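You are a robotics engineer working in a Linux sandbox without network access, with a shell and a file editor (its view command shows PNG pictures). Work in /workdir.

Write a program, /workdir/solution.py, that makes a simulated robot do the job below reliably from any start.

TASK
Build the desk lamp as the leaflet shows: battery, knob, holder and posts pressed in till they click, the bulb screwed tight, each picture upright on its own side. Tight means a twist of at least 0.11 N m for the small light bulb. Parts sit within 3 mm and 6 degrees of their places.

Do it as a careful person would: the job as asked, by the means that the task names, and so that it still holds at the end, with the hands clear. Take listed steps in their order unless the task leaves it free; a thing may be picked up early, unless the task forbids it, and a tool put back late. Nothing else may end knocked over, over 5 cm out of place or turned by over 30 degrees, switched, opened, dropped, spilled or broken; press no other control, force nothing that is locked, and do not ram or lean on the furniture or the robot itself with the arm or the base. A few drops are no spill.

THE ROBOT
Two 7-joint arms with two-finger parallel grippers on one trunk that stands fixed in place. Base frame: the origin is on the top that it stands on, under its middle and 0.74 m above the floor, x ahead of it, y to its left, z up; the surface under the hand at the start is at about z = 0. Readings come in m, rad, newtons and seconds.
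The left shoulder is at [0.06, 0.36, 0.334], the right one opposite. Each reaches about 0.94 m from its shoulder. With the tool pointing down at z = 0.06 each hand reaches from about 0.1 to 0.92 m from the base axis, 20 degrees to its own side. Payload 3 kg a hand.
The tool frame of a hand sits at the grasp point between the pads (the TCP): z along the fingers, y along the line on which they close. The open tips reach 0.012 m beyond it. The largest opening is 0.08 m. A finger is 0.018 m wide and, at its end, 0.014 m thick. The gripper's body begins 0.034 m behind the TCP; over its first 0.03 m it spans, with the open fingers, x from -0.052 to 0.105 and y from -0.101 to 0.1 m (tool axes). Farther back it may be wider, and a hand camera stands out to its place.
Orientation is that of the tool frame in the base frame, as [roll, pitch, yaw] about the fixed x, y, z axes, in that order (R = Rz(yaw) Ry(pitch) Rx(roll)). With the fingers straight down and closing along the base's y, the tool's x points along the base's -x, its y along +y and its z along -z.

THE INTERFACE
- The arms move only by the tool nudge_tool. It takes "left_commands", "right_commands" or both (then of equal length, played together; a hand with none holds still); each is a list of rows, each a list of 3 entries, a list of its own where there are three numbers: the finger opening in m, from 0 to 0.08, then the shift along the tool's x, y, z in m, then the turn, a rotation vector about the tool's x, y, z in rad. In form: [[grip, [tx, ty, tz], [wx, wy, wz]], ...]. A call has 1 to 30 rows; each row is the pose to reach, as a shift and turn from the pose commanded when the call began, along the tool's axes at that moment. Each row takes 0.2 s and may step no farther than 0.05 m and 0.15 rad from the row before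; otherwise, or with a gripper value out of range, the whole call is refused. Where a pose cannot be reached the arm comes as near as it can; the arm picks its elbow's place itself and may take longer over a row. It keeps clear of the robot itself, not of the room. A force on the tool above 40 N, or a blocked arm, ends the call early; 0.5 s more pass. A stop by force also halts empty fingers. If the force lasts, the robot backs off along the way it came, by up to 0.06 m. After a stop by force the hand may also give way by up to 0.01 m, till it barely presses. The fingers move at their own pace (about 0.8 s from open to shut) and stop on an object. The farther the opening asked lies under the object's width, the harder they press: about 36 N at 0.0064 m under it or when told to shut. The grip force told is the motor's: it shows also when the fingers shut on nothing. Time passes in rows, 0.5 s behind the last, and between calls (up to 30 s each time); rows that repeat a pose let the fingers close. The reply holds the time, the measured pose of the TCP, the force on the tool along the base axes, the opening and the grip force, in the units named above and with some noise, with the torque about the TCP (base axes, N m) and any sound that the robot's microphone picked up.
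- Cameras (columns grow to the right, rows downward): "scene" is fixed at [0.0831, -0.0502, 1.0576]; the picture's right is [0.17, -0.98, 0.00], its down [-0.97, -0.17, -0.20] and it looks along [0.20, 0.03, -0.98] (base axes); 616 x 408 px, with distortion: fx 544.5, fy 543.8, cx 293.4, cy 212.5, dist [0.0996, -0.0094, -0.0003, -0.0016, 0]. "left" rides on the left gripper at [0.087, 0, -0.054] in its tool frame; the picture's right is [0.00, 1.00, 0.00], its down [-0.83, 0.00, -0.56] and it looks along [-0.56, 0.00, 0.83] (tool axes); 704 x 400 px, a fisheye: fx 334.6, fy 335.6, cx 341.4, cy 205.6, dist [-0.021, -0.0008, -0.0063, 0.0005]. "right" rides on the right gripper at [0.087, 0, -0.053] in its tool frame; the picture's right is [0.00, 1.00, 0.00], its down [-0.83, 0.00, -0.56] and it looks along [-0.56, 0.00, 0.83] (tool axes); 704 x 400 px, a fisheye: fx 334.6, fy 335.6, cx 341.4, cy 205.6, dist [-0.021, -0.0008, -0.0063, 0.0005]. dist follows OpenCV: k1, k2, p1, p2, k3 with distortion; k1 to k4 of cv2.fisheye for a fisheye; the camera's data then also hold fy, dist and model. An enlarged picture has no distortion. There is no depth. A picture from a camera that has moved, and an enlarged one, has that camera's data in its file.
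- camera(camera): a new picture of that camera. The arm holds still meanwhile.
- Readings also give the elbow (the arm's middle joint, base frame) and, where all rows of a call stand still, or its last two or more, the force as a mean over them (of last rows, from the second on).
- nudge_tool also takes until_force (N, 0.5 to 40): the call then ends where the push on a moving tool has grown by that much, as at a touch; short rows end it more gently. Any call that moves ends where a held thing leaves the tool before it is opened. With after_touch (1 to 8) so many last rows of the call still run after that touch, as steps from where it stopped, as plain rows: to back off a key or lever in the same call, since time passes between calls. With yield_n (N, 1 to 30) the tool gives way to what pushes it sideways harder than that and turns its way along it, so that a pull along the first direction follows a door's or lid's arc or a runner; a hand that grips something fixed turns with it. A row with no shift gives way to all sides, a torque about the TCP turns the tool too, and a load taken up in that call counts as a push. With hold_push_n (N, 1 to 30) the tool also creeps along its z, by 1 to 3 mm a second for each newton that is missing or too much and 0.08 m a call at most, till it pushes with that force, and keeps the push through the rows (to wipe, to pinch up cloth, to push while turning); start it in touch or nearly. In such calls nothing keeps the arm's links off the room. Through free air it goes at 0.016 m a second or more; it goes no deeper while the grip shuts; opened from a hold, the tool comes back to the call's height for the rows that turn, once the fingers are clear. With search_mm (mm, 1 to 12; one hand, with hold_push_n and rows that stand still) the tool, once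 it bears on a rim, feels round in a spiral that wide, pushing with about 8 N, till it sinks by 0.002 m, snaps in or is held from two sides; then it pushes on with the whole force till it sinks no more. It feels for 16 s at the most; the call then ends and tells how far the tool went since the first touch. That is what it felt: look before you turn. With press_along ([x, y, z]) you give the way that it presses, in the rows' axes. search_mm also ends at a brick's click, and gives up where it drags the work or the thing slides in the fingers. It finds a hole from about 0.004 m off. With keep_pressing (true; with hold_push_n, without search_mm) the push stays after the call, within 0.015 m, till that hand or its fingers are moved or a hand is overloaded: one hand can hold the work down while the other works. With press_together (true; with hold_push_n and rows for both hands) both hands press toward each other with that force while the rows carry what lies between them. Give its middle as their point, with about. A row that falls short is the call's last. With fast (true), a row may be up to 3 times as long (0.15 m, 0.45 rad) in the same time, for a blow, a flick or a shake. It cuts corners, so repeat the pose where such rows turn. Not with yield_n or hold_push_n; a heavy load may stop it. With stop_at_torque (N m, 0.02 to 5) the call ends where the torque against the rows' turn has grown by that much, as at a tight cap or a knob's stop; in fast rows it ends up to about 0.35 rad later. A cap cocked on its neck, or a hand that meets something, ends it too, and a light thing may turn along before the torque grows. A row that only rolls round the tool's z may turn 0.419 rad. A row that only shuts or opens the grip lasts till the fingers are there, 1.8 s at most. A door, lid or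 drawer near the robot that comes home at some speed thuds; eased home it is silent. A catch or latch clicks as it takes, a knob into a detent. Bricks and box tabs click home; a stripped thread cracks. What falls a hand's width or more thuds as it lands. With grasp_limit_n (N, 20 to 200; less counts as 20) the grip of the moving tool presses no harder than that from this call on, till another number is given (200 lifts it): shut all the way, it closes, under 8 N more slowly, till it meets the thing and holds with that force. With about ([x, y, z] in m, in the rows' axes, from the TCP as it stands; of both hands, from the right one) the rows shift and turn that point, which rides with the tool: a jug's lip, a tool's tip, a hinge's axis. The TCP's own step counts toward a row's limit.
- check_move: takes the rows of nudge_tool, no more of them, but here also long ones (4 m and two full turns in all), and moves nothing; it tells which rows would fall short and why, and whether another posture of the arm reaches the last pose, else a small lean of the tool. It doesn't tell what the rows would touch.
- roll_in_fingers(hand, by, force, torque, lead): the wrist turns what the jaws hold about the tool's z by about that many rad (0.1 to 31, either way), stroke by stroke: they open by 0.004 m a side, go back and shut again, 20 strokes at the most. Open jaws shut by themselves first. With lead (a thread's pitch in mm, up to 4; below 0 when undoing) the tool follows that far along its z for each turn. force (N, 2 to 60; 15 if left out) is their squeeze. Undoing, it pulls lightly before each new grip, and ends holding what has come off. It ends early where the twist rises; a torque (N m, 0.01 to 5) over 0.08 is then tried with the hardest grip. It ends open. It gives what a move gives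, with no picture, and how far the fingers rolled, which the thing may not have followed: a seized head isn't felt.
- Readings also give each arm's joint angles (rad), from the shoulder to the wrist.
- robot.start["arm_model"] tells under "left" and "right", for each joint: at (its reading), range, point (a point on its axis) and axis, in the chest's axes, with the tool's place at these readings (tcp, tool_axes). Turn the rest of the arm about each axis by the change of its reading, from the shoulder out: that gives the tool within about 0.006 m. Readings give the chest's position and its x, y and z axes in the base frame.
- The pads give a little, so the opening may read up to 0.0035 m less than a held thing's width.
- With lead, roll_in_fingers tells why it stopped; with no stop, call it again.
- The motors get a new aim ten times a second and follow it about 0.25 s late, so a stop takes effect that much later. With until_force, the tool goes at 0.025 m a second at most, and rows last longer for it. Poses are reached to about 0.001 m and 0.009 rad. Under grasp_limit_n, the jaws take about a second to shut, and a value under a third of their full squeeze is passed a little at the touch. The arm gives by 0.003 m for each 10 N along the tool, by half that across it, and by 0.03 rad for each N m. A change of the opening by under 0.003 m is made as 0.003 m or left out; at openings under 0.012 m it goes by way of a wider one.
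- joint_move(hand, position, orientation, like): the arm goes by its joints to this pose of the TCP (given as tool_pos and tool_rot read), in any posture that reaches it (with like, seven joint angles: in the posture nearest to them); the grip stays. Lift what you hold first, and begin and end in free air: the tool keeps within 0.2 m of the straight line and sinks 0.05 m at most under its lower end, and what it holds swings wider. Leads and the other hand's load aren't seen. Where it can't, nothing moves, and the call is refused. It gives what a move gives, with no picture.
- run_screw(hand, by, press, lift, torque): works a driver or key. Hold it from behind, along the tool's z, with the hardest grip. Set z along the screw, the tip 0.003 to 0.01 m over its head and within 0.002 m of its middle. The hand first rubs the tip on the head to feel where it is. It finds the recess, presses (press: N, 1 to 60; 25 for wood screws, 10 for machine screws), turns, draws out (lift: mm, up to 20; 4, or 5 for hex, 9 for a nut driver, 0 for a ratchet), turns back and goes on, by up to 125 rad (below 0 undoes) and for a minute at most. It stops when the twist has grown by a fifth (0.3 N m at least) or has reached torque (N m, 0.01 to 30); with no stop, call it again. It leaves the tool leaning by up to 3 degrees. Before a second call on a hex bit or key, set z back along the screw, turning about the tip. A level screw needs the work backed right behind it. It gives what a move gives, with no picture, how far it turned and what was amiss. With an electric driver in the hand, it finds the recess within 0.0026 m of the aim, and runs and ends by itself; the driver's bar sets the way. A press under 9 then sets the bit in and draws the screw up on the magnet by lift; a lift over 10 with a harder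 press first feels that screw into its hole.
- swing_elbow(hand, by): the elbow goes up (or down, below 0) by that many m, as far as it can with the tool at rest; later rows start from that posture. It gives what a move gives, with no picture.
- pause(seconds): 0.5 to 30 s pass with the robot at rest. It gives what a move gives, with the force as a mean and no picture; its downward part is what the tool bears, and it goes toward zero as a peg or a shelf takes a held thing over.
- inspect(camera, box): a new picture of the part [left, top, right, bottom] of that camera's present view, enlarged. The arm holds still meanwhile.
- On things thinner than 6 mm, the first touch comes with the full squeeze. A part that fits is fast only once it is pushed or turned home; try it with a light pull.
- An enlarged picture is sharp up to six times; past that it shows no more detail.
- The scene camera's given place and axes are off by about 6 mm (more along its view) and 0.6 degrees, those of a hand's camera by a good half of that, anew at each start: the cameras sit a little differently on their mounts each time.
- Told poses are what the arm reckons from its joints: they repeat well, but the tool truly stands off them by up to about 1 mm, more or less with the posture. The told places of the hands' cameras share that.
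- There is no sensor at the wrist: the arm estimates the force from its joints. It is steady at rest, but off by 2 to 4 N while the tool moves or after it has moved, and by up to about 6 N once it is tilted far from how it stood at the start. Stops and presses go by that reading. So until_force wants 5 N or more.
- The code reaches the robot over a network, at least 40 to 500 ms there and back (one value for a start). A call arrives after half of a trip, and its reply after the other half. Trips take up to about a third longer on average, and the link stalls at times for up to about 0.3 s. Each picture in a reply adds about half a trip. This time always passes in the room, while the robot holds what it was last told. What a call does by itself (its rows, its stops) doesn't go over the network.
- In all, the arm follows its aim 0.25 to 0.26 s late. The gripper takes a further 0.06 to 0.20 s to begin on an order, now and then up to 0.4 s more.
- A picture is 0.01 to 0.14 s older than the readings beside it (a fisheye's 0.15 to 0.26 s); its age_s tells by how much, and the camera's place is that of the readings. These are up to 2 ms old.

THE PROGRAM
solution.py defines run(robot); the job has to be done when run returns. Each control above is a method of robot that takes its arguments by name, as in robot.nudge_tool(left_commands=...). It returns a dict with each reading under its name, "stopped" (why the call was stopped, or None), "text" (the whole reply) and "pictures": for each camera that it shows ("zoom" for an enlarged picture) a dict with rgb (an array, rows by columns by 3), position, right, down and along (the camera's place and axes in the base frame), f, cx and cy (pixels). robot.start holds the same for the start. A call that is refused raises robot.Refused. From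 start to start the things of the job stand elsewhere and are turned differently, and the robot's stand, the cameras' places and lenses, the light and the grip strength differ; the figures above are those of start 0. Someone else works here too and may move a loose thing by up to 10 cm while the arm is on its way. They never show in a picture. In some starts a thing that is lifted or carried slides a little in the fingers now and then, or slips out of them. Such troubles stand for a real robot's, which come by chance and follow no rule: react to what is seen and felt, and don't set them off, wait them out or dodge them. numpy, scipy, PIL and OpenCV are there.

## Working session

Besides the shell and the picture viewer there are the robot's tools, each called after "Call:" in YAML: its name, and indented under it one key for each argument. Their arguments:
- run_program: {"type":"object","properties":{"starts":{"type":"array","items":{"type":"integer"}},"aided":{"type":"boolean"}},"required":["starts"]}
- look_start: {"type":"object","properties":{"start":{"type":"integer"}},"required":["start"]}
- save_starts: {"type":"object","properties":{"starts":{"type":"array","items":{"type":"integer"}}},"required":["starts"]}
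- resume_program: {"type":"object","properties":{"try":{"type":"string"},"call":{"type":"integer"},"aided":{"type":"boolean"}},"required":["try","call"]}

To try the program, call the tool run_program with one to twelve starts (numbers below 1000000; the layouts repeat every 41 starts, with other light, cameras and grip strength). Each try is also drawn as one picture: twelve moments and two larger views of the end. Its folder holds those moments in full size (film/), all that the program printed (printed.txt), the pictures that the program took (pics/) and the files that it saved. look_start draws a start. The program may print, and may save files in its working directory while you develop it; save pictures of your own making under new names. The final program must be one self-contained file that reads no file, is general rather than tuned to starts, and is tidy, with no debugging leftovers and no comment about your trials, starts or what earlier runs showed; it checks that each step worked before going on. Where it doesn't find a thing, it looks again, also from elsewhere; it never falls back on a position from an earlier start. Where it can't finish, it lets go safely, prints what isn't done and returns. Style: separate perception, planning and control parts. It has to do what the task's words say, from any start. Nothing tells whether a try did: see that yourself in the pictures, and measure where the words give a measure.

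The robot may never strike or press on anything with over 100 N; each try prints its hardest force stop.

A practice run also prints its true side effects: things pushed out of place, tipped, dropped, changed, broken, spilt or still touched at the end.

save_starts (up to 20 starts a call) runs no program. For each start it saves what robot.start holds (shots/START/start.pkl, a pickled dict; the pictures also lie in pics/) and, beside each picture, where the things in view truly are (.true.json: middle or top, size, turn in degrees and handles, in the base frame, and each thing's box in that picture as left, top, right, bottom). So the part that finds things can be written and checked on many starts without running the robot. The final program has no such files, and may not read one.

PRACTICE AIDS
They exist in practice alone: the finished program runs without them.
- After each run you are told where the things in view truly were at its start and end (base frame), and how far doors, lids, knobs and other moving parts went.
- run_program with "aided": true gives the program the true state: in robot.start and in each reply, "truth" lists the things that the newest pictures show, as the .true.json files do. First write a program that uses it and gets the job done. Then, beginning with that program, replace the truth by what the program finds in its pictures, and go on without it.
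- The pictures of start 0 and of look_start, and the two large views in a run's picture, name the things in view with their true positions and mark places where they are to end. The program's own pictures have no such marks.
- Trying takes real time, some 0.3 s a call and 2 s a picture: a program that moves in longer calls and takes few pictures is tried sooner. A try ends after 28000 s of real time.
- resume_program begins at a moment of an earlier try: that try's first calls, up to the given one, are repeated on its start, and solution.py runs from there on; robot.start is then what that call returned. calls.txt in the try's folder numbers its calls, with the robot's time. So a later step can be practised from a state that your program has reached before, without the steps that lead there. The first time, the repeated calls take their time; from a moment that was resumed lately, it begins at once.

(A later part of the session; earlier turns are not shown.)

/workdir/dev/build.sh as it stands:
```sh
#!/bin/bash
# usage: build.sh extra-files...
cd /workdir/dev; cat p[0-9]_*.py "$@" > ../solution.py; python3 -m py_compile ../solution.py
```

```bash
cd /workdir/dev; cp final_044.py ../solution.py; cd ../runs; grep -n -i -E "Setback|=====|overload|40 N|above|too (high|much)|blocked" 045_start101/log.txt | cut -c1-260; echo; grep -n -i -B1 -A3 -E "stopped.*(40|force on the tool (rose|was|went))" 045_start101/texts.txt | cut -c1-300 | head -30; for s in 91 110; do echo $s; grep -n -E " slide |=====" 045_start$s/log.txt | cut -c1-200 | head -24; done; for s in 101 91 110; do echo $s clicks $(grep -c -E "'heard'.*(click|snap)" 045_start$s/log.txt); grep -E " wring " 045_start$s/log.txt | grep -i torque | tail -1 | cut -c1-250; done
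```

```text
60:===== battery after call 67 cpu 45 real 131
102:===== knob after call 108 cpu 47 real 179
147:===== holder after call 152 cpu 55 real 234
223:===== bulb after call 227 cpu 62 real 321
232: 236  395.6 shut      right nudge_tool [ 461.7 -326.6   44.7] F [ 1.7 -1.6  3.4] Mz 0.01 w 0.0 g 34 rows 1 [ 0.  0.  0. -0. -0. -0.]   stopped in row 1 (right hand): the force on the tool passed its limit at 40 N (the readings are from after the stop)
237:Setback: the bulb didn't come to lie between the fingers
554:===== post 1 after call 549 cpu 156 real 758
594:===== post 2 after call 588 cpu 159 real 808
635:===== post 3 after call 628 cpu 162 real 854
682:===== post 4 after call 674 cpu 166 real 906
697:Setback: the post 4 didn't come to lie between the fingers
804:===== tree after call 795 cpu 217 real 1084
846:===== rocket after call 836 cpu 219 real 1130
888:===== star after call 877 cpu 222 real 1172
928:===== heart after call 916 cpu 224 real 1214
968:===== roof after call 955 cpu 226 real 1257
1017:===== end after call 1002 cpu 231 real 1308

4138-stops so far: 1, the hardest at 40 N
4139:stopped in row 1 (right hand): the force on the tool passed its limit at 40 N (the readings are from after the stop); the commanded pose is now the measured one
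4140---- 237 nudge_tool
4141-clock: 396.3
4142-left_tool_pos: [0.3299, 0.3418, 0.47]
91
63:  71  151.2 slide     right nudge_tool [174.  102.6  75.8] F [1.  0.8 0.7] Mz 0.10 w 80.0 g 0 rows 1 [ 0.  0.  0.  0.  0. -0.]   
66:  74  153.5 slide     right nudge_tool [174.  102.6  75.7] F [1.  0.8 0.7] Mz 0.09 w 74.1 g 0 rows 1 [ 0.  0.  0.  0.  0. -0.]   
67:  75  154.6 slide     right pause      [174.  102.6  75.7] F [1.  0.8 0.7] Mz 0.10 w 74.1 g 0    
68:  76  156.3 slide     right nudge_tool [174.6 101.3  47.8] F [-0.8  0.4  0.1] Mz 0.05 w 74.1 g 0 rows 2 [ 1.83 -0.32 27.99  0.96  6.99  1.23] {'until_force': 8.0}  
69:  77  157.4 slide     right pause      [174.6 101.1  47.8] F [-0.7  0.4  0.1] Mz 0.03 w 74.1 g 0    
70:  78  159.4 slide     right nudge_tool [174.8 100.9  17.9] F [0.9 0.4 1.8] Mz 0.13 w 74.1 g 0 rows 7 [-0.1  -0.18 30.1  -0.23 -4.01  1.23] {'until_force': 8.0}  
71:  79  165.6 slide     right nudge_tool [209.   -2.2  18.2] F [0.5 2.7 1. ] Mz 0.01 w 74.1 g 0 rows 28 [109.    -0.36   0.22   0.    -0.    -0.  ] {'until_force': 20.0}  
74:  82  168.3 slide     right nudge_tool [207.1   3.7  78.1] F [ 1.4  0.  -1.2] Mz -0.15 w 74.1 g 0 rows 3 [  0.12  -0.02 -60.     0.    -0.    -0.  ]   
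75:  83  169.3 slide     right nudge_tool [207.1   3.8  77.9] F [ 1.3  0.  -1. ] Mz -0.14 w 80.0 g 0 rows 1 [ 0.  0.  0.  0. -0. -0.]   
88:===== battery after call 99 cpu 95 real 211
129:===== knob after call 139 cpu 97 real 266
170:===== holder after call 179 cpu 109 real 322
256:===== bulb after call 264 cpu 117 real 420
406:===== post 1 after call 413 cpu 122 real 584
449:===== post 2 after call 455 cpu 125 real 635
494:===== post 3 after call 499 cpu 128 real 691
559:===== post 4 after call 563 cpu 133 real 772
601:===== tree after call 604 cpu 137 real 823
645:===== rocket after call 647 cpu 140 real 871
700:===== star after call 701 cpu 142 real 926
739:===== heart after call 739 cpu 145 real 972
798:===== roof after call 797 cpu 148 real 1035
842:===== end after call 839 cpu 153 real 1085
110
64:  72  183.5 slide     right nudge_tool [212.4  -0.7  93. ] F [ 0.3 -1.5 -0.6] Mz -0.05 w 80.0 g 0 rows 1 [ 0.  0. -0.  0.  0.  0.]   
67:  75  186.4 slide     right nudge_tool [212.4  -0.7  92.9] F [ 0.2 -1.5 -0.7] Mz -0.05 w 44.1 g 0 rows 1 [ 0.  0. -0.  0.  0.  0.]   
68:  76  187.6 slide     right pause      [212.4  -0.7  92.9] F [ 0.2 -1.4 -0.7] Mz -0.05 w 44.1 g 0    
69:  77  189.4 slide     right nudge_tool [214.2   0.1  65.2] F [ 0.  -1.  -0.3] Mz 0.01 w 44.1 g 0 rows 2 [-8.69 -0.74 26.46 -0.82  2.22 -3.41] {'until_force': 8.0}  
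70:  78  190.7 slide     right pause      [214.3   0.1  65.2] F [-0.1 -1.3 -0.7] Mz -0.04 w 44.1 g 0    
71:  79  192.7 slide     right nudge_tool [214.    0.4  35.3] F [-0.6 -1.9 -0.4] Mz 0.02 w 44.1 g 0 rows 7 [-7.8   0.16 29.08  1.67 -6.78 -1.5 ] {'until_force': 8.0}  
74:  82  199.2 slide     right nudge_tool [264.1  -7.2  35. ] F [-2.  -0.7 -1.3] Mz 0.11 w 33.3 g 37 rows 13 [-23.99 -43.38  -6.54  -0.    -0.     0.  ] {'until_force': 20.0}  
77:  85  202.5 slide     right nudge_tool [263.2  -7.7  95.5] F [-0.8 -1.5 -1.5] Mz 0.06 w 43.3 g 0 rows 3 [ 15.55   0.13 -57.95  -0.    -0.     0.  ]   
78:  86  203.8 slide     right nudge_tool [263.3  -7.6  95.2] F [-0.9 -1.6 -1.6] Mz 0.06 w 80.0 g 0 rows 1 [ 0.  0.  0. -0. -0.  0.]   
90:===== battery after call 101 cpu 233 real 366
130:===== knob after call 140 cpu 236 real 421
174:===== holder after call 183 cpu 244 real 478
298:===== bulb after call 308 cpu 293 real 679
445:===== post 1 after call 454 cpu 299 real 849
495:===== post 2 after call 503 cpu 303 real 915
543:===== post 3 after call 550 cpu 307 real 977
584:===== post 4 after call 590 cpu 311 real 1028
629:===== tree after call 634 cpu 314 real 1085
676:===== rocket after call 680 cpu 317 real 1140
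718:===== star after call 721 cpu 319 real 1186
762:===== heart after call 764 cpu 321 real 1237
808:===== roof after call 809 cpu 323 real 1294
858:===== end after call 857 cpu 329 real 1347
101 clicks 7
91 clicks 7
110 clicks 7
```

```bash
cd /workdir/dev; sed -n 221,275p ../runs/045_start101/log.txt | cut -c1-230; sed -n 682,712p ../runs/045_start101/log.txt | cut -c1-230; sed -n 1476,1479p ../solution.py; grep -n -A14 "def shut" p7_control.py
```

```text
     fit 32 (call 226) locate BASE match 0.84 moved [-0.33 -0.71 -0.02  0.75 -1.2  -1.98]
     fit 33 (call 227) confirm HOLDER match 0.73 moved [-0.02 -0.02  0.3   0.93 -0.81 -0.29]
===== bulb after call 227 cpu 62 real 321
 228  378.7 travel    right nudge_tool [376.9  24.1 204.1] F [ 0.2 -0.8 -1.9] Mz -0.02 w 37.5 g 0 rows 4 [  -0.4    -0.06 -100.     -0.     -0.     -0.  ]   
 229  380.6 travel    right joint_move [ 458.4 -345.4  207.8] F [ 0.4  0.5 -0.6] Mz -0.02 w 37.5 g 0    
 230  385.9 travel    right nudge_tool [ 458.1 -345.4   87.6] F [ 0.4 -1.5  1.1] Mz -0.05 w 37.5 g 0 rows 5 [  0.   -41.15 112.72  -0.    -0.    -0.  ] {'until_force': 10.0}  
 231  387.1 snatch    right nudge_tool [ 458.  -345.7   87.5] F [ 0.1 -1.2  1.2] Mz -0.06 w 79.8 g 0 rows 1 [ 0.  0. -0. -0. -0. -0.]   
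 232  388.1 close_on  right pause      [ 458.  -345.7   87.5] F [ 0.  -1.2  1.2] Mz -0.06 w 79.8 g 0    
 233  389.7 close_on  right nudge_tool [ 457.2 -336.7   64.3] F [ 1.6 -1.4  0.5] Mz -0.03 w 79.8 g 0 rows 1 [-0.2   0.01 24.85  0.59  1.42  1.95] {'until_force': 8.0}  
 234  390.7 close_on  right pause      [ 457.3 -337.    64.5] F [ 1.5 -1.5  0.5] Mz -0.03 w 79.8 g 0    
 235  393.7 close_on  right nudge_tool [ 457.9 -324.8   31.3] F [0.2 0.3 1.6] Mz 0.02 w 79.8 g 0 rows 12 [-0.35 -0.31 35.25  0.59  1.42  1.95] {'until_force': 8.0}  
 236  395.6 shut      right nudge_tool [ 461.7 -326.6   44.7] F [ 1.7 -1.6  3.4] Mz 0.01 w 0.0 g 34 rows 1 [ 0.  0.  0. -0. -0. -0.]   stopped in row 1 (right hand): the force on the tool passed its limit at 40 N (the readings are
 237  396.3 shut      right nudge_tool [ 461.1 -326.3   44.9] F [ 1.6 -1.4  2.4] Mz 0.01 w 0.0 g 34 rows 1 [ 0.  0. -0.  0.  0.  0.]   
 238  397.4 shut      right pause      [ 461.1 -326.3   44.9] F [ 1.5 -1.3  2.5] Mz 0.01 w 0.0 g 34    
 239  398.9 let_go    right nudge_tool [ 460.6 -326.1   43.4] F [ 0.3 -1.  -0.8] Mz -0.07 w 79.5 g 0 rows 1 [ 0.  0. -0.  0.  0.  0.]   
 240  399.9 let_go    right nudge_tool [ 457.1 -345.3   86.8] F [-0.4 -1.6 -1.5] Mz -0.14 w 79.5 g 0 rows 2 [  4.74  -3.2  -46.79  -4.41  -2.34   0.58]   
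Setback: the bulb didn't come to lie between the fingers
 241  401.4 travel    right nudge_tool [ 456.4 -345.2  207. ] F [-0.1  0.6 -1.2] Mz -0.06 w 79.5 g 0 rows 4 [   0.     41.15 -112.72    0.     -0.     -0.  ]   
 242  403.7 travel    right joint_move [ 373.3 -250.8  449.8] F [-0.3  0.4 -2.6] Mz -0.19 w 79.5 g 0    
 243  404.7 snap      right pause      [ 373.4 -250.9  449.6] F [-0.2  0.4 -2.7] Mz -0.19 w 79.5 g 0    
 245  407.1 travel    right joint_move [383.2 -52.1 449.1] F [ 0.4 -0.1  0. ] Mz -0.12 w 79.5 g 0    
 246  408.1 snap      right pause      [383.1 -52.  449.1] F [ 0.4 -0.1  0. ] Mz -0.12 w 79.5 g 0    
 248  411.0 travel    right joint_move [ 330.8 -342.   470.1] F [-0.4  1.1 -0.4] Mz -0.02 w 79.5 g 0    
 249  413.0 travel    left  joint_move [383.2  98.4 450.4] F [-2.  -0.1  1. ] Mz -0.22 w 37.8 g 0    
 250  414.1 snap      left  pause      [383.2  98.8 450.6] F [-2.  -0.1  1.1] Mz -0.23 w 37.8 g 0    
 252  415.7 travel    left  joint_move [373.9 329.  451.4] F [-0.3 -1.2  1.8] Mz -0.21 w 37.8 g 0    
 253  416.8 snap      left  pause      [373.9 328.9 451.4] F [-0.2 -1.   1.8] Mz -0.25 w 37.8 g 0    
     leads [[465.0, -331.0], [37.0, -10.0], [56.0, 275.0], [74.0, -285.0], [114.0, -389.0], [57.0, 444.0]] 2s
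 255  447.2 travel    left  joint_move [329.9 342.1 469.5] F [ 0.1 -0.5  1.3] Mz -0.09 w 37.8 g 0    
 256  449.7 travel    right joint_move [ 396.9 -157.6  384.4] F [ 0.3  1.1 -1.2] Mz -0.06 w 79.5 g 0    
 257  451.5 travel    right joint_move [308.1  43.  213.4] F [ 0.3 -0.3 -1.2] Mz -0.10 w 79.5 g 0    
 258  454.5 travel    right nudge_tool [309.3  43.8 173.9] F [-0.5  1.1  0.7] Mz -0.01 w 79.5 g 0 rows 2 [-20.67   0.3   34.25   0.     0.     0.  ] {'until_force': 10.0}  
 259  455.5 snap      right pause      [309.3  43.8 173.9] F [-0.4  1.1  0.7] Mz -0.02 w 79.5 g 0    
 261  456.6 travel    right nudge_tool [308.9  43.4 214.4] F [ 1.1  2.3 -3. ] Mz -0.16 w 79.5 g 0 rows 2 [ 20.67  -0.3  -34.25   0.     0.     0.  ]   
 262  459.1 travel    right joint_move [ 397.1 -157.   385.5] F [ 0.   1.  -2.3] Mz -0.02 w 79.5 g 0    
 263  460.9 travel    right joint_move [ 330.  -341.2  469.8] F [ 0.7  0.9 -1.2] Mz 0.01 w 79.5 g 0    
 264  465.1 travel    left  joint_move [332.6   9.5 213.2] F [ 0.  -1.3  2.3] Mz -0.09 w 37.8 g 0    
 265  467.2 travel    left  nudge_tool [332.8   9.2 173. ] F [-1.9 -0.4  1.6] Mz -0.13 w 37.8 g 0 rows 2 [ 2.14 -0.17 39.94  0.    0.    0.  ] {'until_force': 10.0}  
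 266  468.3 snap      left  pause      [332.7   9.2 173.1] F [-1.8 -0.4  1.6] Mz -0.13 w 37.8 g 0    
 268  469.4 travel    left  nudge_tool [332.4   9.3 213. ] F [-2.6  0.8  0.9] Mz -0.13 w 37.8 g 0 rows 2 [ -2.14   0.17 -39.94   0.     0.     0.  ]   
 269  473.5 travel    left  joint_move [329.7 342.3 470. ] F [-0.1 -1.6  0.2] Mz -0.05 w 37.8 g 0    
 270  476.2 travel    right joint_move [ 380.6 -147.3  357.8] F [ 1.2 -0.4 -1. ] Mz -0.08 w 79.5 g 0    
 271  478.2 travel    right joint_move [250.   37.6 210.9] F [-0.1 -0.1  0.8] Mz 0.04 w 79.5 g 0    
 272  480.3 travel    right nudge_tool [249.9  37.6 171.2] F [2.  1.  0.8] Mz 0.02 w 79.5 g 0 rows 2 [ 2.28  0.17 39.93  0.    0.   -0.  ] {'until_force': 10.0}  
 273  481.4 snap      right pause      [250.   37.7 171.4] F [1.9 1.  0.7] Mz 0.02 w 79.5 g 0    
 275  482.5 travel    right nudge_tool [249.7  37.7 211.5] F [-0.1 -1.1 -2.6] Mz -0.01 w 79.5 g 0 rows 2 [ -2.28  -0.17 -39.93   0.     0.    -0.  ]   
 276  486.6 travel    right joint_move [280.9  45.2 211.5] F [-0.3  0.7 -0.8] Mz -0.11 w 79.5 g 0    
 277  490.6 travel    right joint_move [313.2  50.3 211.4] F [ 0.  -0.2  0. ] Mz -0.08 w 79.5 g 0    
 278  492.8 travel    right nudge_tool [313.1  50.5 171. ] F [1.1 1.2 1.5] Mz -0.07 w 79.5 g 0 rows 2 [ 2.28  0.17 39.93 -0.    0.   -0.  ] {'until_force': 10.0}  
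 279  493.8 snap      right pause      [313.1  50.6 171.4] F [1.1 1.2 1.5] Mz -0.07 w 79.5 g 0    
     study score 0.05 at [284.44  35.24  20.56] z axis [ 0.31 -0.78  0.54] 6s
     fit 34 (call 260) study BULB match 0.17 moved [-12.86  45.13  -6.8  984.61 184.17 349.29]
     fit 35 (call 267) study BULB match 0.21 moved [-12.86  45.13  -6.8  984.61 184.17 349.29]
     fit 36 (call 274) study BULB match 0.21 moved [-12.86  45.13  -6.8  984.61 184.17 349.29]
     fit 37 (call 280) study BULB match 0.26 moved [-12.86  45.13  -6.8  984.61 184.17 349.29]
===== post 4 after call 674 cpu 166 real 906
 675 1174.8 travel    right nudge_tool [331.9  56.3 208.3] F [-0.5 -1.2 -3. ] Mz 0.02 w 26.4 g 0 rows 1 [ -0.06   0.03 -20.    -0.    -0.    -0.  ]   
 676 1178.1 travel    right joint_move [ 419.4 -137.5  217.4] F [-0.3  0.4 -1.1] Mz -0.03 w 26.4 g 0    
 677 1181.4 travel    right joint_move [ 404.3 -318.2  210. ] F [-1.2  1.6 -1.5] Mz 0.02 w 26.4 g 0    
 678 1183.5 travel    right nudge_tool [ 403.6 -318.9  169.9] F [1.  0.2 1.2] Mz 0.02 w 26.4 g 0 rows 2 [ 0.05  0.07 40.   -0.   -0.    0.  ] {'until_force': 10.0}  
 679 1184.7 pick      right nudge_tool [ 403.6 -318.9  169.9] F [1.2 0.1 1.1] Mz 0.01 w 60.6 g 0 rows 1 [ 0.  0. -0. -0. -0.  0.]   
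 680 1185.8 snap      right pause      [ 403.6 -318.9  169.9] F [1.2 0.1 1.1] Mz 0.01 w 60.6 g 0    
     fit 95 (call 681) locate POST match 0.33 moved [-1.96 -0.35  0.07  1.14 -1.11 -3.07]
 682 1187.5 close_on  right nudge_tool [ 402.  -318.2  144.6] F [ 0.5 -1.4  0.1] Mz -0.06 w 27.6 g 0 rows 2 [-1.89  0.09 24.98  2.59  4.87  1.41] {'until_force': 8.0}  
 683 1188.5 close_on  right pause      [ 402.1 -318.3  144.9] F [ 0.4 -1.5  0.1] Mz -0.06 w 27.6 g 0    
 684 1191.5 close_on  right nudge_tool [ 401.9 -318.7  109.9] F [-0.4 -0.1 -1.1] Mz 0.05 w 27.6 g 0 rows 12 [-0.67  0.62 34.97 -0.6  -5.13  1.44] {'until_force': 8.0}  
 685 1192.6 shut      right nudge_tool [ 401.9 -318.7  109.9] F [ 1.1  0.3 -2.3] Mz 0.03 w 0.0 g 31 rows 1 [ 0.  0. -0.  0. -0. -0.]   
 686 1193.7 shut      right pause      [ 401.9 -318.7  109.9] F [ 1.1  0.3 -2.3] Mz 0.03 w 0.0 g 30    
 687 1194.8 let_go    right nudge_tool [ 401.9 -318.7  109.9] F [ 1.   0.4 -2.2] Mz 0.03 w 27.0 g 0 rows 1 [ 0.  0. -0.  0. -0. -0.]   
 688 1196.0 let_go    right nudge_tool [ 401.  -318.9  169.7] F [ 0.8  0.8 -2.6] Mz -0.05 w 27.0 g 0 rows 3 [  0.   0. -60.   0.  -0.  -0.]   
Setback: the post 4 didn't come to lie between the fingers
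 689 1197.1 travel    right nudge_tool [ 401.  -318.9  209.6] F [-0.1  0.6 -1.2] Mz 0.02 w 27.0 g 0 rows 2 [ -0.01  -0.12 -40.     0.    -0.    -0.  ]   
 690 1200.0 travel    right joint_move [ 411.  -285.7  313.7] F [0.2 0.6 0.1] Mz -0.08 w 27.0 g 0    
 691 1202.9 travel    right joint_move [ 373.2 -251.8  449.7] F [ 0.8 -0.9 -2.8] Mz -0.23 w 27.0 g 0    
 692 1204.0 snap      right pause      [ 373.1 -251.8  449.6] F [ 0.6 -1.  -2.5] Mz -0.22 w 27.0 g 0    
 694 1206.3 travel    right joint_move [382.5 -52.2 449.1] F [0.4 0.4 0.5] Mz -0.09 w 27.0 g 0    
 695 1207.3 snap      right pause      [382.6 -52.2 449. ] F [0.3 0.3 0.5] Mz -0.09 w 27.0 g 0    
 697 1210.2 travel    right joint_move [ 330.  -341.8  469.9] F [ 1.6  1.2 -0.1] Mz 0.04 w 27.0 g 0    
 698 1212.2 travel    left  joint_move [383.2  98.1 450.7] F [2.2 0.6 1.7] Mz -0.09 w 51.3 g 0    
 699 1213.3 snap      left  pause      [383.3  98.6 450.9] F [2.2 0.5 1.9] Mz -0.09 w 51.3 g 0    
 701 1215.1 travel    left  joint_move [373.9 328.9 450.6] F [-1.3 -0.3  1.7] Mz -0.26 w 51.3 g 0    
 702 1216.2 snap      left  pause      [374.  328.5 450.5] F [-1.2 -0.4  1.7] Mz -0.27 w 51.3 g 0    
 704 1243.1 travel    left  joint_move [330.1 342.  470.2] F [-1.  -1.   0.2] Mz -0.07 w 51.3 g 0    
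 705 1246.0 travel    right joint_move [ 419.  -324.3  359.1] F [-2.   0.5 -0.3] Mz 0.11 w 27.0 g 0    
 706 1249.0 travel    right joint_move [ 452.8 -309.4  234.6] F [1.7 0.5 1.2] Mz 0.09 w 27.0 g 0    
 707 1250.0 snap      right pause      [ 452.8 -309.5  234.7] F [1.7 0.4 1.2] Mz 0.10 w 27.0 g 0    
    Part("bulb", BULB, seats(0, LAMP_AXIS_Y, DECK + 10.7, 12),
         pinches(46, 35, 12, (0,)) + pinches(7, 13.4, 24, SIDEWAYS) + pinches(GLOBE, 35, 24, SIDEWAYS, (0, 20, -20)),
         15 * MM, "screw"),
    *[Part(name, POST, seats(x, y, DECK, 4),
174:    def shut(self):
175-        """Shuts the fingers on something; once more if they wedge, so that the robot stops them and gives way."""
176-        for _ in range(2):
177-            with suppress(Setback):
178-                self.set_grip(0.0)
179-                break
180-        self.link.rest()
181-
182-    def let_go(self, opening, away):
183-        self.forget_load()
184-        self.set_grip(opening)
185-        self.glide(away)
186-
187-    def roll(self, angle, twist, lead):
188-        """Turns what stands between the open fingers along a thread; returns how far, and whether the twist rose."""
```

```bash
cd /workdir/dev; ./build.sh; cmp ../solution.py ../runs/044_start82/solution.py && echo same-as-044
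```

```text
same-as-044
```

Call:
run_program:
  starts: [124,126,128,134,136,139,143,146,148,154,158,161]

```text
start 124: the program ran to its end; ended at 1622 s after 888 calls; force stops 0; side effects: none; picture: runs/046_start124/film.png
truly, at the start (base frame, m): lamp base middle [0.264, 0.076, 0.018], turned 99.0 degrees; green tree panel middle [0.413, 0.489, 0.059], turned -95.0 degrees; blue rocket panel middle [0.4, 0.326, 0.059], turned -95.0 degrees; yellow star panel middle [0.393, 0.244, 0.059], turned -95.0 degrees; red heart panel middle [0.404, 0.408, 0.059], turned -95.0 degrees; lamp roof middle [0.215, 0.332, 0.012], turned 157.0 degrees; corner post middle [0.438, -0.087, 0.072], turned -90.0 degrees; corner post middle [0.438, -0.139, 0.072], turned -90.0 degrees; corner post middle [0.438, -0.191, 0.072], turned -90.0 degrees; corner post middle [0.438, -0.243, 0.072], turned -90.0 degrees; bulb holder middle [0.504, -0.019, 0.014], turned 105.0 degrees; small light bulb middle [0.48, 0.089, 0.014], turned -61.0 degrees; lamp battery middle [0.25, 0.191, 0.009], turned 160.0 degrees; dimmer knob middle [0.171, -0.101, 0.009], turned 165.0 degrees; lamp leaflet middle [0.66, 0.11, 0.133], turned -90.0 degrees; panel stand middle [0.402, 0.367, 0.01], turned -95.0 degrees
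truly, at the end (base frame, m): lamp base middle [0.263, 0.074, 0.018], turned 97.0 degrees; green tree panel middle [0.194, 0.065, 0.075], turned -83.0 degrees; blue rocket panel middle [0.238, 0.031, 0.075], turned -173.0 degrees; yellow star panel middle [0.228, 0.109, 0.075], turned -173.0 degrees; red heart panel middle [0.273, 0.075, 0.075], turned 97.0 degrees; lamp roof middle [0.234, 0.07, 0.142], turned -173.0 degrees; corner post middle [0.198, 0.026, 0.074], turned -173.0 degrees; corner post middle [0.189, 0.105, 0.074], turned -173.0 degrees; corner post middle [0.278, 0.035, 0.074], turned 7.0 degrees; corner post middle [0.268, 0.115, 0.074], turned -173.0 degrees; bulb holder middle [0.233, 0.07, 0.028], turned -177.0 degrees; small light bulb middle [0.233, 0.07, 0.061], turned 6.0 degrees; lamp battery middle [0.323, 0.056, 0.029], turned 97.0 degrees; dimmer knob middle [0.316, 0.116, 0.033], turned 144.0 degrees
Setback: the holder isn't where it was
The lamp is built.

start 126: the program ran to its end; ended at 1296 s after 793 calls; force stops 0; side effects: none; picture: runs/046_start126/film.png
truly, at the start (base frame, m): lamp base middle [0.368, 0.014, 0.018], turned -93.0 degrees; green tree panel middle [0.483, 0.397, 0.059], turned -92.0 degrees; blue rocket panel middle [0.477, 0.233, 0.059], turned -92.0 degrees; yellow star panel middle [0.473, 0.151, 0.059], turned -92.0 degrees; red heart panel middle [0.477, 0.315, 0.059], turned -92.0 degrees; lamp roof middle [0.186, 0.211, 0.012], turned -62.0 degrees; corner post middle [0.368, -0.208, 0.072], turned -83.0 degrees; corner post middle [0.375, -0.259, 0.072], turned -83.0 degrees; corner post middle [0.382, -0.311, 0.072], turned -83.0 degrees; corner post middle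 [0.389, -0.363, 0.072], turned -83.0 degrees; bulb holder middle [0.139, -0.006, 0.014], turned -157.0 degrees; small light bulb middle [0.467, -0.2, 0.014], turned 25.0 degrees; lamp battery middle [0.344, -0.086, 0.009], turned -7.0 degrees; dimmer knob middle [0.188, -0.145, 0.009], turned 165.0 degrees; lamp leaflet middle [0.645, 0.046, 0.133], turned -91.0 degrees; lamp parts stand middle [0.344, -0.29, 0.009], turned -83.0 degrees
truly, at the end (base frame, m): lamp base middle [0.366, 0.012, 0.018], turned -95.0 degrees; green tree panel middle [0.436, 0.005, 0.075], turned -95.0 degrees; blue rocket panel middle [0.4, 0.048, 0.075], turned -5.0 degrees; yellow star panel middle [0.393, -0.03, 0.075], turned 175.0 degrees; red heart panel middle [0.356, 0.013, 0.075], turned 85.0 degrees; lamp roof middle [0.396, 0.009, 0.142], turned -95.0 degrees; corner post middle [0.44, 0.045, 0.074], turned 175.0 degrees; corner post middle [0.433, -0.034, 0.074], turned 85.0 degrees; corner post middle [0.36, 0.052, 0.074], turned 175.0 degrees; corner post middle [0.353, -0.027, 0.074], turned 175.0 degrees; small light bulb middle [0.396, 0.009, 0.061], turned 12.0 degrees; lamp battery middle [0.31, 0.042, 0.029], turned -95.0 degrees; dimmer knob middle [0.305, -0.019, 0.033], turned -172.0 degrees
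Setback: the rocket met something over its seat
The lamp is built.

start 128: the program ran to its end; ended at 1747 s after 915 calls; force stops 0; side effects: none; picture: runs/046_start128/film.png
truly, at the start (base frame, m): lamp base middle [0.293, 0.073, 0.018], turned -94.0 degrees; green tree panel middle [0.413, 0.505, 0.059], turned -82.0 degrees; blue rocket panel middle [0.436, 0.343, 0.059], turned -82.0 degrees; yellow star panel middle [0.447, 0.261, 0.059], turned -82.0 degrees; red heart panel middle [0.422, 0.423, 0.059], turned -82.0 degrees; lamp roof middle [0.293, 0.35, 0.012], turned -15.0 degrees; corner post middle [0.4, -0.076, 0.072], turned -79.0 degrees; corner post middle [0.41, -0.127, 0.072], turned -79.0 degrees; corner post middle [0.42, -0.178, 0.072], turned -79.0 degrees; corner post middle [0.43, -0.229, 0.072], turned -79.0 degrees; small light bulb middle [0.454, 0.1, 0.014], turned -79.0 degrees; lamp battery middle [0.529, -0.141, 0.009], turned 69.0 degrees; lamp leaflet middle [0.633, 0.155, 0.133], turned -87.0 degrees; panel stand middle [0.429, 0.383, 0.01], turned -82.0 degrees; lamp parts stand middle [0.381, -0.159, 0.009], turned -79.0 degrees
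truly, at the end (base frame, m): lamp base middle [0.288, 0.073, 0.018], turned -97.0 degrees; green tree panel middle [0.358, 0.065, 0.075], turned -97.0 degrees; blue rocket panel middle [0.322, 0.109, 0.075], turned -7.0 degrees; yellow star panel middle [0.313, 0.03, 0.075], turned 173.0 degrees; red heart panel middle [0.279, 0.074, 0.075], turned -97.0 degrees; lamp roof middle [0.318, 0.069, 0.142], turned -7.0 degrees; corner post middle [0.362, 0.105, 0.074], turned -7.0 degrees; corner post middle [0.353, 0.025, 0.074], turned -97.0 degrees; corner post middle [0.283, 0.114, 0.074], turned 173.0 degrees; corner post middle [0.273, 0.035, 0.074], turned -96.0 degrees; small light bulb middle [0.318, 0.07, 0.061], turned -119.0 degrees; lamp battery middle [0.233, 0.105, 0.029], turned -97.0 degrees; dimmer knob middle [0.226, 0.044, 0.033], turned -107.0 degrees
Setback: the battery slipped out of the fingers
Setback: the bulb slipped out of the fingers
The lamp is built.

start 134: the program ran to its end; ended at 1475 s after 866 calls; force stops 1, the hardest at 40 N; side effects: none; picture: runs/046_start134/film.png
truly, at the start (base frame, m): lamp base middle [0.298, 0.016, 0.018], turned 68.0 degrees; green tree panel middle [0.469, 0.387, 0.059], turned -86.0 degrees; blue rocket panel middle [0.479, 0.223, 0.059], turned -86.0 degrees; yellow star panel middle [0.484, 0.141, 0.059], turned -86.0 degrees; red heart panel middle [0.471, 0.305, 0.059], turned -86.0 degrees; lamp roof middle [0.101, 0.187, 0.012], turned -160.0 degrees; corner post middle [0.34, -0.153, 0.072], turned -88.0 degrees; corner post middle [0.342, -0.205, 0.072], turned -88.0 degrees; corner post middle [0.343, -0.257, 0.072], turned -88.0 degrees; corner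 post middle [0.344, -0.309, 0.072], turned -88.0 degrees; bulb holder middle [0.199, -0.327, 0.014], turned 154.0 degrees; small light bulb middle [0.41, -0.123, 0.014], turned 114.0 degrees; lamp battery middle [0.19, -0.172, 0.009], turned -130.0 degrees; dimmer knob middle [0.533, -0.281, 0.009], turned -145.0 degrees; lamp leaflet middle [0.654, 0.041, 0.133], turned -92.0 degrees; lamp parts stand middle [0.307, -0.232, 0.009], turned -88.0 degrees
truly, at the end (base frame, m): lamp base middle [0.294, 0.014, 0.018], turned 67.0 degrees; green tree panel middle [0.23, 0.042, 0.075], turned -114.0 degrees; blue rocket panel middle [0.251, -0.01, 0.075], turned 157.0 degrees; yellow star panel middle [0.282, 0.063, 0.075], turned 157.0 degrees; red heart panel middle [0.303, 0.01, 0.075], turned -113.0 degrees; lamp roof middle [0.267, 0.026, 0.142], turned -23.0 degrees; corner post middle [0.214, 0.005, 0.074], turned -113.0 degrees; corner post middle [0.246, 0.079, 0.074], turned -113.0 degrees; corner post middle [0.288, -0.026, 0.074], turned 157.0 degrees; corner post middle [0.319, 0.047, 0.074], turned -113.0 degrees; small light bulb middle [0.267, 0.026, 0.061], turned -18.0 degrees; lamp battery middle [0.338, -0.032, 0.029], turned 66.0 degrees; dimmer knob middle [0.362, 0.024, 0.033], turned -83.0 degrees
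Setback: stopped in row 1 (left hand): the force on the tool passed its limit at 40 N (the readings are from after the stop); the commanded pose is now the measured one
Setback: the left arm fell short
Setback: the left arm fell short
Setback: the base isn't where it was
The lamp is built.

start 136: the program ran to its end; ended at 1492 s after 786 calls; force stops 0; side effects: none; picture: runs/046_start136/film.png
truly, at the start (base frame, m): lamp base middle [0.404, 0.0, 0.018], turned 89.0 degrees; green tree panel middle [0.465, 0.384, 0.059], turned -97.0 degrees; blue rocket panel middle [0.444, 0.221, 0.059], turned -97.0 degrees; yellow star panel middle [0.434, 0.14, 0.059], turned -97.0 degrees; red heart panel middle [0.452, 0.303, 0.059], turned -97.0 degrees; lamp roof middle [0.106, 0.188, 0.012], turned 152.0 degrees; corner post middle [0.399, -0.138, 0.072], turned -64.0 degrees; corner post middle [0.421, -0.185, 0.072], turned -64.0 degrees; corner post middle [0.444, -0.232, 0.072], turned -64.0 degrees; corner post middle [0.467, -0.278, 0.072], turned -64.0 degrees; bulb holder middle [0.17, 0.029, 0.014], turned 40.0 degrees; small light bulb middle [0.4, -0.398, 0.014], turned -142.0 degrees; lamp battery middle [0.159, -0.134, 0.009], turned 95.0 degrees; dimmer knob middle [0.221, -0.303, 0.009], turned -113.0 degrees; lamp leaflet middle [0.659, -0.101, 0.133], turned -93.0 degrees; panel stand middle [0.448, 0.262, 0.01], turned -97.0 degrees
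truly, at the end (base frame, m): lamp base middle [0.404, 0.0, 0.018], turned 86.0 degrees; green tree panel middle [0.335, 0.005, 0.075], turned -93.0 degrees; blue rocket panel middle [0.372, -0.038, 0.075], turned 176.0 degrees; yellow star panel middle [0.377, 0.042, 0.075], turned 176.0 degrees; red heart panel middle [0.415, 0.0, 0.075], turned -94.0 degrees; lamp roof middle [0.374, 0.003, 0.142], turned 177.0 degrees; corner post middle [0.332, -0.035, 0.074], turned -4.0 degrees; corner post middle [0.337, 0.045, 0.074], turned 87.0 degrees; corner post middle [0.412, -0.04, 0.074], turned 176.0 degrees; corner post middle [0.417, 0.04, 0.074], turned -4.0 degrees; lamp battery middle [0.46, -0.028, 0.029], turned 86.0 degrees; dimmer knob middle [0.465, 0.032, 0.033], turned -61.0 degrees
Setback: the roof didn't come to lie between the fingers
The lamp is built.

start 139: the program ran to its end; ended at 1380 s after 840 calls; force stops 0; side effects: none; picture: runs/046_start139/film.png
truly, at the start (base frame, m): lamp base middle [0.388, 0.007, 0.018], turned 64.0 degrees; green tree panel middle [0.429, 0.424, 0.059], turned -84.0 degrees; blue rocket panel middle [0.447, 0.261, 0.059], turned -84.0 degrees; yellow star panel middle [0.456, 0.18, 0.059], turned -84.0 degrees; red heart panel middle [0.435, 0.342, 0.059], turned -84.0 degrees; lamp roof middle [0.312, 0.261, 0.012], turned -176.0 degrees; corner post middle [0.459, -0.145, 0.072], turned -93.0 degrees; corner post middle [0.455, -0.197, 0.072], turned -93.0 degrees; corner post middle [0.452, -0.249, 0.072], turned -93.0 degrees; corner post middle [0.449, -0.301, 0.072], turned -93.0 degrees; bulb holder middle [0.21, -0.019, 0.014], turned 96.0 degrees; small light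 bulb middle [0.307, -0.332, 0.014], turned -75.0 degrees; lamp battery middle [0.236, -0.108, 0.009], turned 82.0 degrees; dimmer knob middle [0.251, 0.136, 0.009], turned -48.0 degrees; lamp leaflet middle [0.653, 0.1, 0.133], turned -93.0 degrees; lamp parts stand middle [0.419, -0.221, 0.009], turned -93.0 degrees
truly, at the end (base frame, m): lamp base middle [0.385, 0.008, 0.018], turned 63.0 degrees; green tree panel middle [0.323, 0.04, 0.075], turned -117.0 degrees; blue rocket panel middle [0.34, -0.014, 0.075], turned 153.0 degrees; yellow star panel middle [0.376, 0.058, 0.075], turned -27.0 degrees; red heart panel middle [0.394, 0.004, 0.075], turned -117.0 degrees; lamp roof middle [0.358, 0.021, 0.142], turned -117.0 degrees; corner post middle [0.304, 0.004, 0.074], turned -27.0 degrees; corner post middle [0.34, 0.075, 0.074], turned 63.0 degrees; corner post middle [0.376, -0.032, 0.074], turned -27.0 degrees; corner post middle [0.412, 0.039, 0.074], turned -27.0 degrees; small light bulb middle [0.358, 0.021, 0.061], turned -161.0 degrees; lamp battery middle [0.425, -0.04, 0.029], turned 63.0 degrees; dimmer knob middle [0.453, 0.014, 0.033], turned -109.0 degrees
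Setback: the holder didn't go in
Setback: the post 4 isn't where it was
The lamp is built.

start 143: the program ran to its end; ended at 1337 s after 802 calls; force stops 0; side effects: none; picture: runs/046_start143/film.png
truly, at the start (base frame, m): lamp base middle [0.345, 0.006, 0.018], turned -78.0 degrees; green tree panel middle [0.361, 0.421, 0.059], turned -68.0 degrees; blue rocket panel middle [0.423, 0.269, 0.059], turned -68.0 degrees; yellow star panel middle [0.453, 0.193, 0.059], turned -68.0 degrees; red heart panel middle [0.389, 0.344, 0.059], turned -68.0 degrees; lamp roof middle [0.132, 0.17, 0.012], turned 59.0 degrees; corner post middle [0.418, -0.128, 0.072], turned -73.0 degrees; corner post middle [0.434, -0.178, 0.072], turned -73.0 degrees; corner post middle [0.449, -0.228, 0.072], turned -73.0 degrees; corner post middle [0.464, -0.277, 0.072], turned -73.0 degrees; bulb holder middle [0.235, -0.118, 0.014], turned 34.0 degrees; small light bulb middle [0.278, -0.401, 0.014], turned -50.0 degrees; lamp battery middle [0.203, 0.057, 0.009], turned -177.0 degrees; dimmer knob middle [0.24, -0.225, 0.009], turned 142.0 degrees; lamp leaflet middle [0.641, -0.065, 0.133], turned -92.0 degrees; lamp parts stand middle [0.408, -0.213, 0.009], turned -73.0 degrees
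truly, at the end (base frame, m): lamp base middle [0.344, 0.007, 0.018], turned -80.0 degrees; green tree panel middle [0.413, 0.02, 0.075], turned -80.0 degrees; blue rocket panel middle [0.367, 0.052, 0.075], turned -170.0 degrees; yellow star panel middle [0.381, -0.027, 0.075], turned -170.0 degrees; red heart panel middle [0.334, 0.005, 0.075], turned -80.0 degrees; lamp roof middle [0.375, 0.013, 0.142], turned 10.0 degrees; corner post middle [0.406, 0.059, 0.074], turned 10.0 degrees; corner post middle [0.42, -0.02, 0.074], turned 100.0 degrees; corner post middle [0.327, 0.045, 0.074], turned 10.0 degrees; corner post middle [0.342, -0.034, 0.074], turned 10.0 degrees; small light bulb middle [0.374, 0.012, 0.061], turned 113.0 degrees; lamp battery middle [0.283, 0.021, 0.029], turned -80.0 degrees; dimmer knob middle [0.294, -0.039, 0.033], turned 123.0 degrees
The lamp is built.

start 146: the program ran to its end; ended at 1455 s after 860 calls; force stops 0; side effects: none; picture: runs/046_start146/film.png
truly, at the start (base frame, m): lamp base middle [0.261, 0.096, 0.018], turned 79.0 degrees; green tree panel middle [0.492, 0.463, 0.059], turned -99.0 degrees; blue rocket panel middle [0.467, 0.3, 0.059], turned -99.0 degrees; yellow star panel middle [0.455, 0.219, 0.059], turned -99.0 degrees; red heart panel middle [0.477, 0.382, 0.059], turned -99.0 degrees; lamp roof middle [0.266, 0.308, 0.012], turned -70.0 degrees; corner post middle [0.387, -0.1, 0.072], turned -95.0 degrees; corner post middle [0.382, -0.152, 0.072], turned -95.0 degrees; corner post middle [0.377, -0.203, 0.072], turned -95.0 degrees; corner post middle [0.372, -0.255, 0.072], turned -95.0 degrees; bulb holder middle [0.353, -0.019, 0.014], turned -145.0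 degrees; small light bulb middle [0.476, 0.073, 0.014], turned -36.0 degrees; lamp battery middle [0.407, 0.094, 0.009], turned 97.0 degrees; dimmer knob middle [0.438, 0.022, 0.009], turned 96.0 degrees; lamp leaflet middle [0.665, 0.06, 0.133], turned -92.0 degrees; panel stand middle [0.472, 0.341, 0.01], turned -99.0 degrees
truly, at the end (base frame, m): lamp base middle [0.26, 0.095, 0.018], turned 81.0 degrees; green tree panel middle [0.191, 0.107, 0.075], turned 81.0 degrees; blue rocket panel middle [0.224, 0.061, 0.075], turned 171.0 degrees; yellow star panel middle [0.238, 0.14, 0.075], turned -9.0 degrees; red heart panel middle [0.27, 0.094, 0.075], turned -99.0 degrees; lamp roof middle [0.231, 0.101, 0.142], turned -99.0 degrees; corner post middle [0.185, 0.067, 0.074], turned 171.0 degrees; corner post middle [0.198, 0.146, 0.074], turned -99.0 degrees; corner post middle [0.264, 0.054, 0.074], turned -9.0 degrees; corner post middle [0.277, 0.133, 0.074], turned 81.0 degrees; bulb holder middle [0.231, 0.1, 0.028], turned -103.0 degrees; small light bulb middle [0.231, 0.1, 0.061], turned -48.0 degrees; lamp battery middle [0.314, 0.061, 0.029], turned 80.0 degrees; dimmer knob middle [0.323, 0.122, 0.033], turned 146.0 degrees
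The lamp is built.

start 148: the program ran to its end; ended at 1513 s after 781 calls; force stops 0; side effects: none; picture: runs/046_start148/film.png
truly, at the start (base frame, m): lamp base middle [0.386, 0.015, 0.018], turned 76.0 degrees; green tree panel middle [0.404, 0.404, 0.059], turned -82.0 degrees; blue rocket panel middle [0.426, 0.242, 0.059], turned -82.0 degrees; yellow star panel middle [0.437, 0.161, 0.059], turned -82.0 degrees; red heart panel middle [0.412, 0.323, 0.059], turned -82.0 degrees; lamp roof middle [0.163, 0.233, 0.012], turned 104.0 degrees; corner post middle [0.428, -0.207, 0.072], turned -97.0 degrees; corner post middle [0.422, -0.258, 0.072], turned -97.0 degrees; corner post middle [0.415, -0.31, 0.072], turned -97.0 degrees; corner post middle [0.408, -0.361, 0.072], turned -97.0 degrees; bulb holder middle [0.202, 0.047, 0.014], turned -51.0 degrees; small light bulb middle [0.191, -0.028, 0.014], turned 149.0 degrees; lamp battery middle [0.488, -0.122, 0.009], turned -42.0 degrees; dimmer knob middle [0.42, -0.137, 0.009], turned 47.0 degrees; lamp leaflet middle [0.661, 0.014, 0.133], turned -89.0 degrees; panel stand middle [0.419, 0.282, 0.01], turned -82.0 degrees
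truly, at the end (base frame, m): lamp base middle [0.384, 0.012, 0.018], turned 73.0 degrees; green tree panel middle [0.317, 0.034, 0.075], turned -107.0 degrees; blue rocket panel middle [0.344, -0.017, 0.075], turned -17.0 degrees; yellow star panel middle [0.367, 0.059, 0.075], turned -17.0 degrees; red heart panel middle [0.394, 0.009, 0.075], turned -107.0 degrees; lamp roof middle [0.357, 0.021, 0.142], turned 163.0 degrees; corner post middle [0.306, -0.005, 0.074], turned -107.0 degrees; corner post middle [0.329, 0.071, 0.074], turned -107.0 degrees; corner post middle [0.382, -0.029, 0.074], turned -17.0 degrees; corner post middle [0.406, 0.048, 0.074], turned 163.0 degrees; small light bulb middle [0.356, 0.021, 0.062], turned 18.0 degrees; lamp battery middle [0.432, -0.029, 0.029], turned 73.0 degrees; dimmer knob middle [0.45, 0.029, 0.033], turned 60.0 degrees
The lamp is built.

start 154: the program ran to its end; ended at 1249 s after 784 calls; force stops 0; side effects: none; picture: runs/046_start154/film.png
truly, at the start (base frame, m): lamp base middle [0.375, 0.012, 0.018], turned -63.0 degrees; green tree panel middle [0.388, 0.423, 0.059], turned -86.0 degrees; blue rocket panel middle [0.401, 0.26, 0.059], turned -86.0 degrees; yellow star panel middle [0.407, 0.178, 0.059], turned -86.0 degrees; red heart panel middle [0.392, 0.341, 0.059], turned -86.0 degrees; lamp roof middle [0.121, 0.182, 0.012], turned 35.0 degrees; corner post middle [0.316, -0.156, 0.072], turned -89.0 degrees; corner post middle [0.317, -0.208, 0.072], turned -89.0 degrees; corner post middle [0.318, -0.26, 0.072], turned -89.0 degrees; corner post middle [0.32, -0.312, 0.072], turned -89.0 degrees; bulb holder middle [0.503, -0.251, 0.014], turned -135.0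 degrees; small light bulb middle [0.371, -0.466, 0.014], turned -70.0 degrees; lamp battery middle [0.384, -0.16, 0.009], turned 76.0 degrees; dimmer knob middle [0.385, -0.358, 0.009], turned 163.0 degrees; lamp leaflet middle [0.659, 0.061, 0.133], turned -89.0 degrees; lamp parts stand middle [0.283, -0.234, 0.009], turned -89.0 degrees
truly, at the end (base frame, m): lamp base middle [0.372, 0.012, 0.018], turned -65.0 degrees; green tree panel middle [0.436, 0.04, 0.075], turned -66.0 degrees; blue rocket panel middle [0.383, 0.06, 0.075], turned -156.0 degrees; yellow star panel middle [0.415, -0.013, 0.075], turned -155.0 degrees; red heart panel middle [0.363, 0.007, 0.075], turned -66.0 degrees; lamp roof middle [0.4, 0.024, 0.142], turned 115.0 degrees; corner post middle [0.419, 0.077, 0.074], turned -65.0 degrees; corner post middle [0.452, 0.004, 0.074], turned 115.0 degrees; corner post middle [0.346, 0.044, 0.074], turned -65.0 degrees; corner post middle [0.379, -0.029, 0.074], turned -65.0 degrees; bulb holder middle [0.399, 0.024, 0.028], turned 111.0 degrees; lamp battery middle [0.309, 0.01, 0.029], turned -66.0 degrees; dimmer knob middle [0.334, -0.045, 0.033], turned 126.0 degrees
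The lamp is built.

start 158: the program ran to its end; ended at 2014 s after 1081 calls; force stops 0; side effects: none; picture: runs/046_start158/film.png
truly, at the start (base frame, m): lamp base middle [0.394, 0.075, 0.018], turned -100.0 degrees; green tree panel middle [0.403, 0.462, 0.059], turned -74.0 degrees; blue rocket panel middle [0.448, 0.304, 0.059], turned -74.0 degrees; yellow star panel middle [0.471, 0.225, 0.059], turned -74.0 degrees; red heart panel middle [0.423, 0.382, 0.059], turned -74.0 degrees; lamp roof middle [0.263, 0.337, 0.012], turned -42.0 degrees; corner post middle [0.424, -0.098, 0.072], turned -90.0 degrees; corner post middle [0.424, -0.15, 0.072], turned -90.0 degrees; corner post middle [0.424, -0.202, 0.072], turned -90.0 degrees; corner post middle [0.423, -0.254, 0.072], turned -90.0 degrees; bulb holder middle [0.323, -0.33, 0.014], turned 21.0 degrees; small light bulb middle [0.295, -0.177, 0.014], turned -13.0 degrees; lamp battery middle [0.154, -0.172, 0.009], turned 57.0 degrees; dimmer knob middle [0.577, -0.147, 0.009], turned 115.0 degrees; lamp leaflet middle [0.652, 0.177, 0.133], turned -95.0 degrees; lamp parts stand middle [0.389, -0.176, 0.009], turned -90.0 degrees
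truly, at the end (base frame, m): lamp base middle [0.393, 0.074, 0.018], turned -103.0 degrees; green tree panel middle [0.46, 0.058, 0.075], turned -103.0 degrees; blue rocket panel middle [0.431, 0.107, 0.075], turned -13.0 degrees; yellow star panel middle [0.413, 0.029, 0.075], turned -13.0 degrees; red heart panel middle [0.384, 0.076, 0.075], turned -103.0 degrees; lamp roof middle [0.422, 0.068, 0.142], turned 167.0 degrees; corner post middle [0.47, 0.097, 0.074], turned -13.0 degrees; corner post middle [0.452, 0.02, 0.074], turned -103.0 degrees; corner post middle [0.392, 0.116, 0.074], turned 167.0 degrees; corner post middle [0.374, 0.038, 0.074], turned -103.0 degrees; small light bulb middle [0.423, 0.068, 0.062], turned 104.0 degrees; lamp battery middle [0.342, 0.112, 0.029], turned -103.0 degrees; dimmer knob middle [0.328, 0.053, 0.033], turned 75.0 degrees
Setback: the battery didn't come to lie between the fingers
Setback: the bulb or something else was in the fingers' way
Setback: the bulb or something else was in the fingers' way
Setback: the bulb or something else was in the fingers' way
Setback: the bulb or something else was in the fingers' way
The lamp is built.

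start 161: the program ran to its end; ended at 1528 s after 842 calls; force stops 0; side effects: none; picture: runs/046_start161/film.png
truly, at the start (base frame, m): lamp base middle [0.379, -0.01, 0.018], turned 106.0 degrees; green tree panel middle [0.344, 0.406, 0.059], turned -81.0 degrees; blue rocket panel middle [0.37, 0.244, 0.059], turned -81.0 degrees; yellow star panel middle [0.383, 0.163, 0.059], turned -81.0 degrees; red heart panel middle [0.354, 0.325, 0.059], turned -81.0 degrees; lamp roof middle [0.156, 0.141, 0.012], turned 147.0 degrees; corner post middle [0.416, -0.172, 0.072], turned -90.0 degrees; corner post middle [0.416, -0.224, 0.072], turned -90.0 degrees; corner post middle [0.416, -0.276, 0.072], turned -90.0 degrees; corner post middle [0.416, -0.328, 0.072], turned -90.0 degrees; bulb holder middle [0.551, -0.281, 0.014], turned 123.0 degrees; small light bulb middle [0.249, -0.325, 0.014], turned -52.0 degrees; lamp battery middle [0.226, -0.041, 0.009], turned -79.0 degrees; dimmer knob middle [0.114, 0.026, 0.009], turned 14.0 degrees; lamp leaflet middle [0.645, 0.014, 0.133], turned -93.0 degrees; lamp parts stand middle [0.381, -0.25, 0.009], turned -90.0 degrees
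truly, at the end (base frame, m): lamp base middle [0.379, -0.011, 0.018], turned 105.0 degrees; green tree panel middle [0.312, -0.029, 0.075], turned 105.0 degrees; blue rocket panel middle [0.361, -0.057, 0.075], turned -165.0 degrees; yellow star panel middle [0.339, 0.02, 0.075], turned -165.0 degrees; red heart panel middle [0.389, -0.008, 0.075], turned -75.0 degrees; lamp roof middle [0.35, -0.019, 0.142], turned -165.0 degrees; corner post middle [0.322, -0.068, 0.074], turned -164.0 degrees; corner post middle [0.301, 0.01, 0.074], turned -75.0 degrees; corner post middle [0.4, -0.046, 0.074], turned 15.0 degrees; corner post middle [0.378, 0.031, 0.074], turned -75.0 degrees; bulb holder middle [0.35, -0.018, 0.028], turned 102.0 degrees; small light bulb middle [0.35, -0.018, 0.061], turned 112.0 degrees; lamp battery middle [0.442, -0.019, 0.029], turned 106.0 degrees; dimmer knob middle [0.426, 0.04, 0.033], turned -60.0 degrees
The lamp is built.
```

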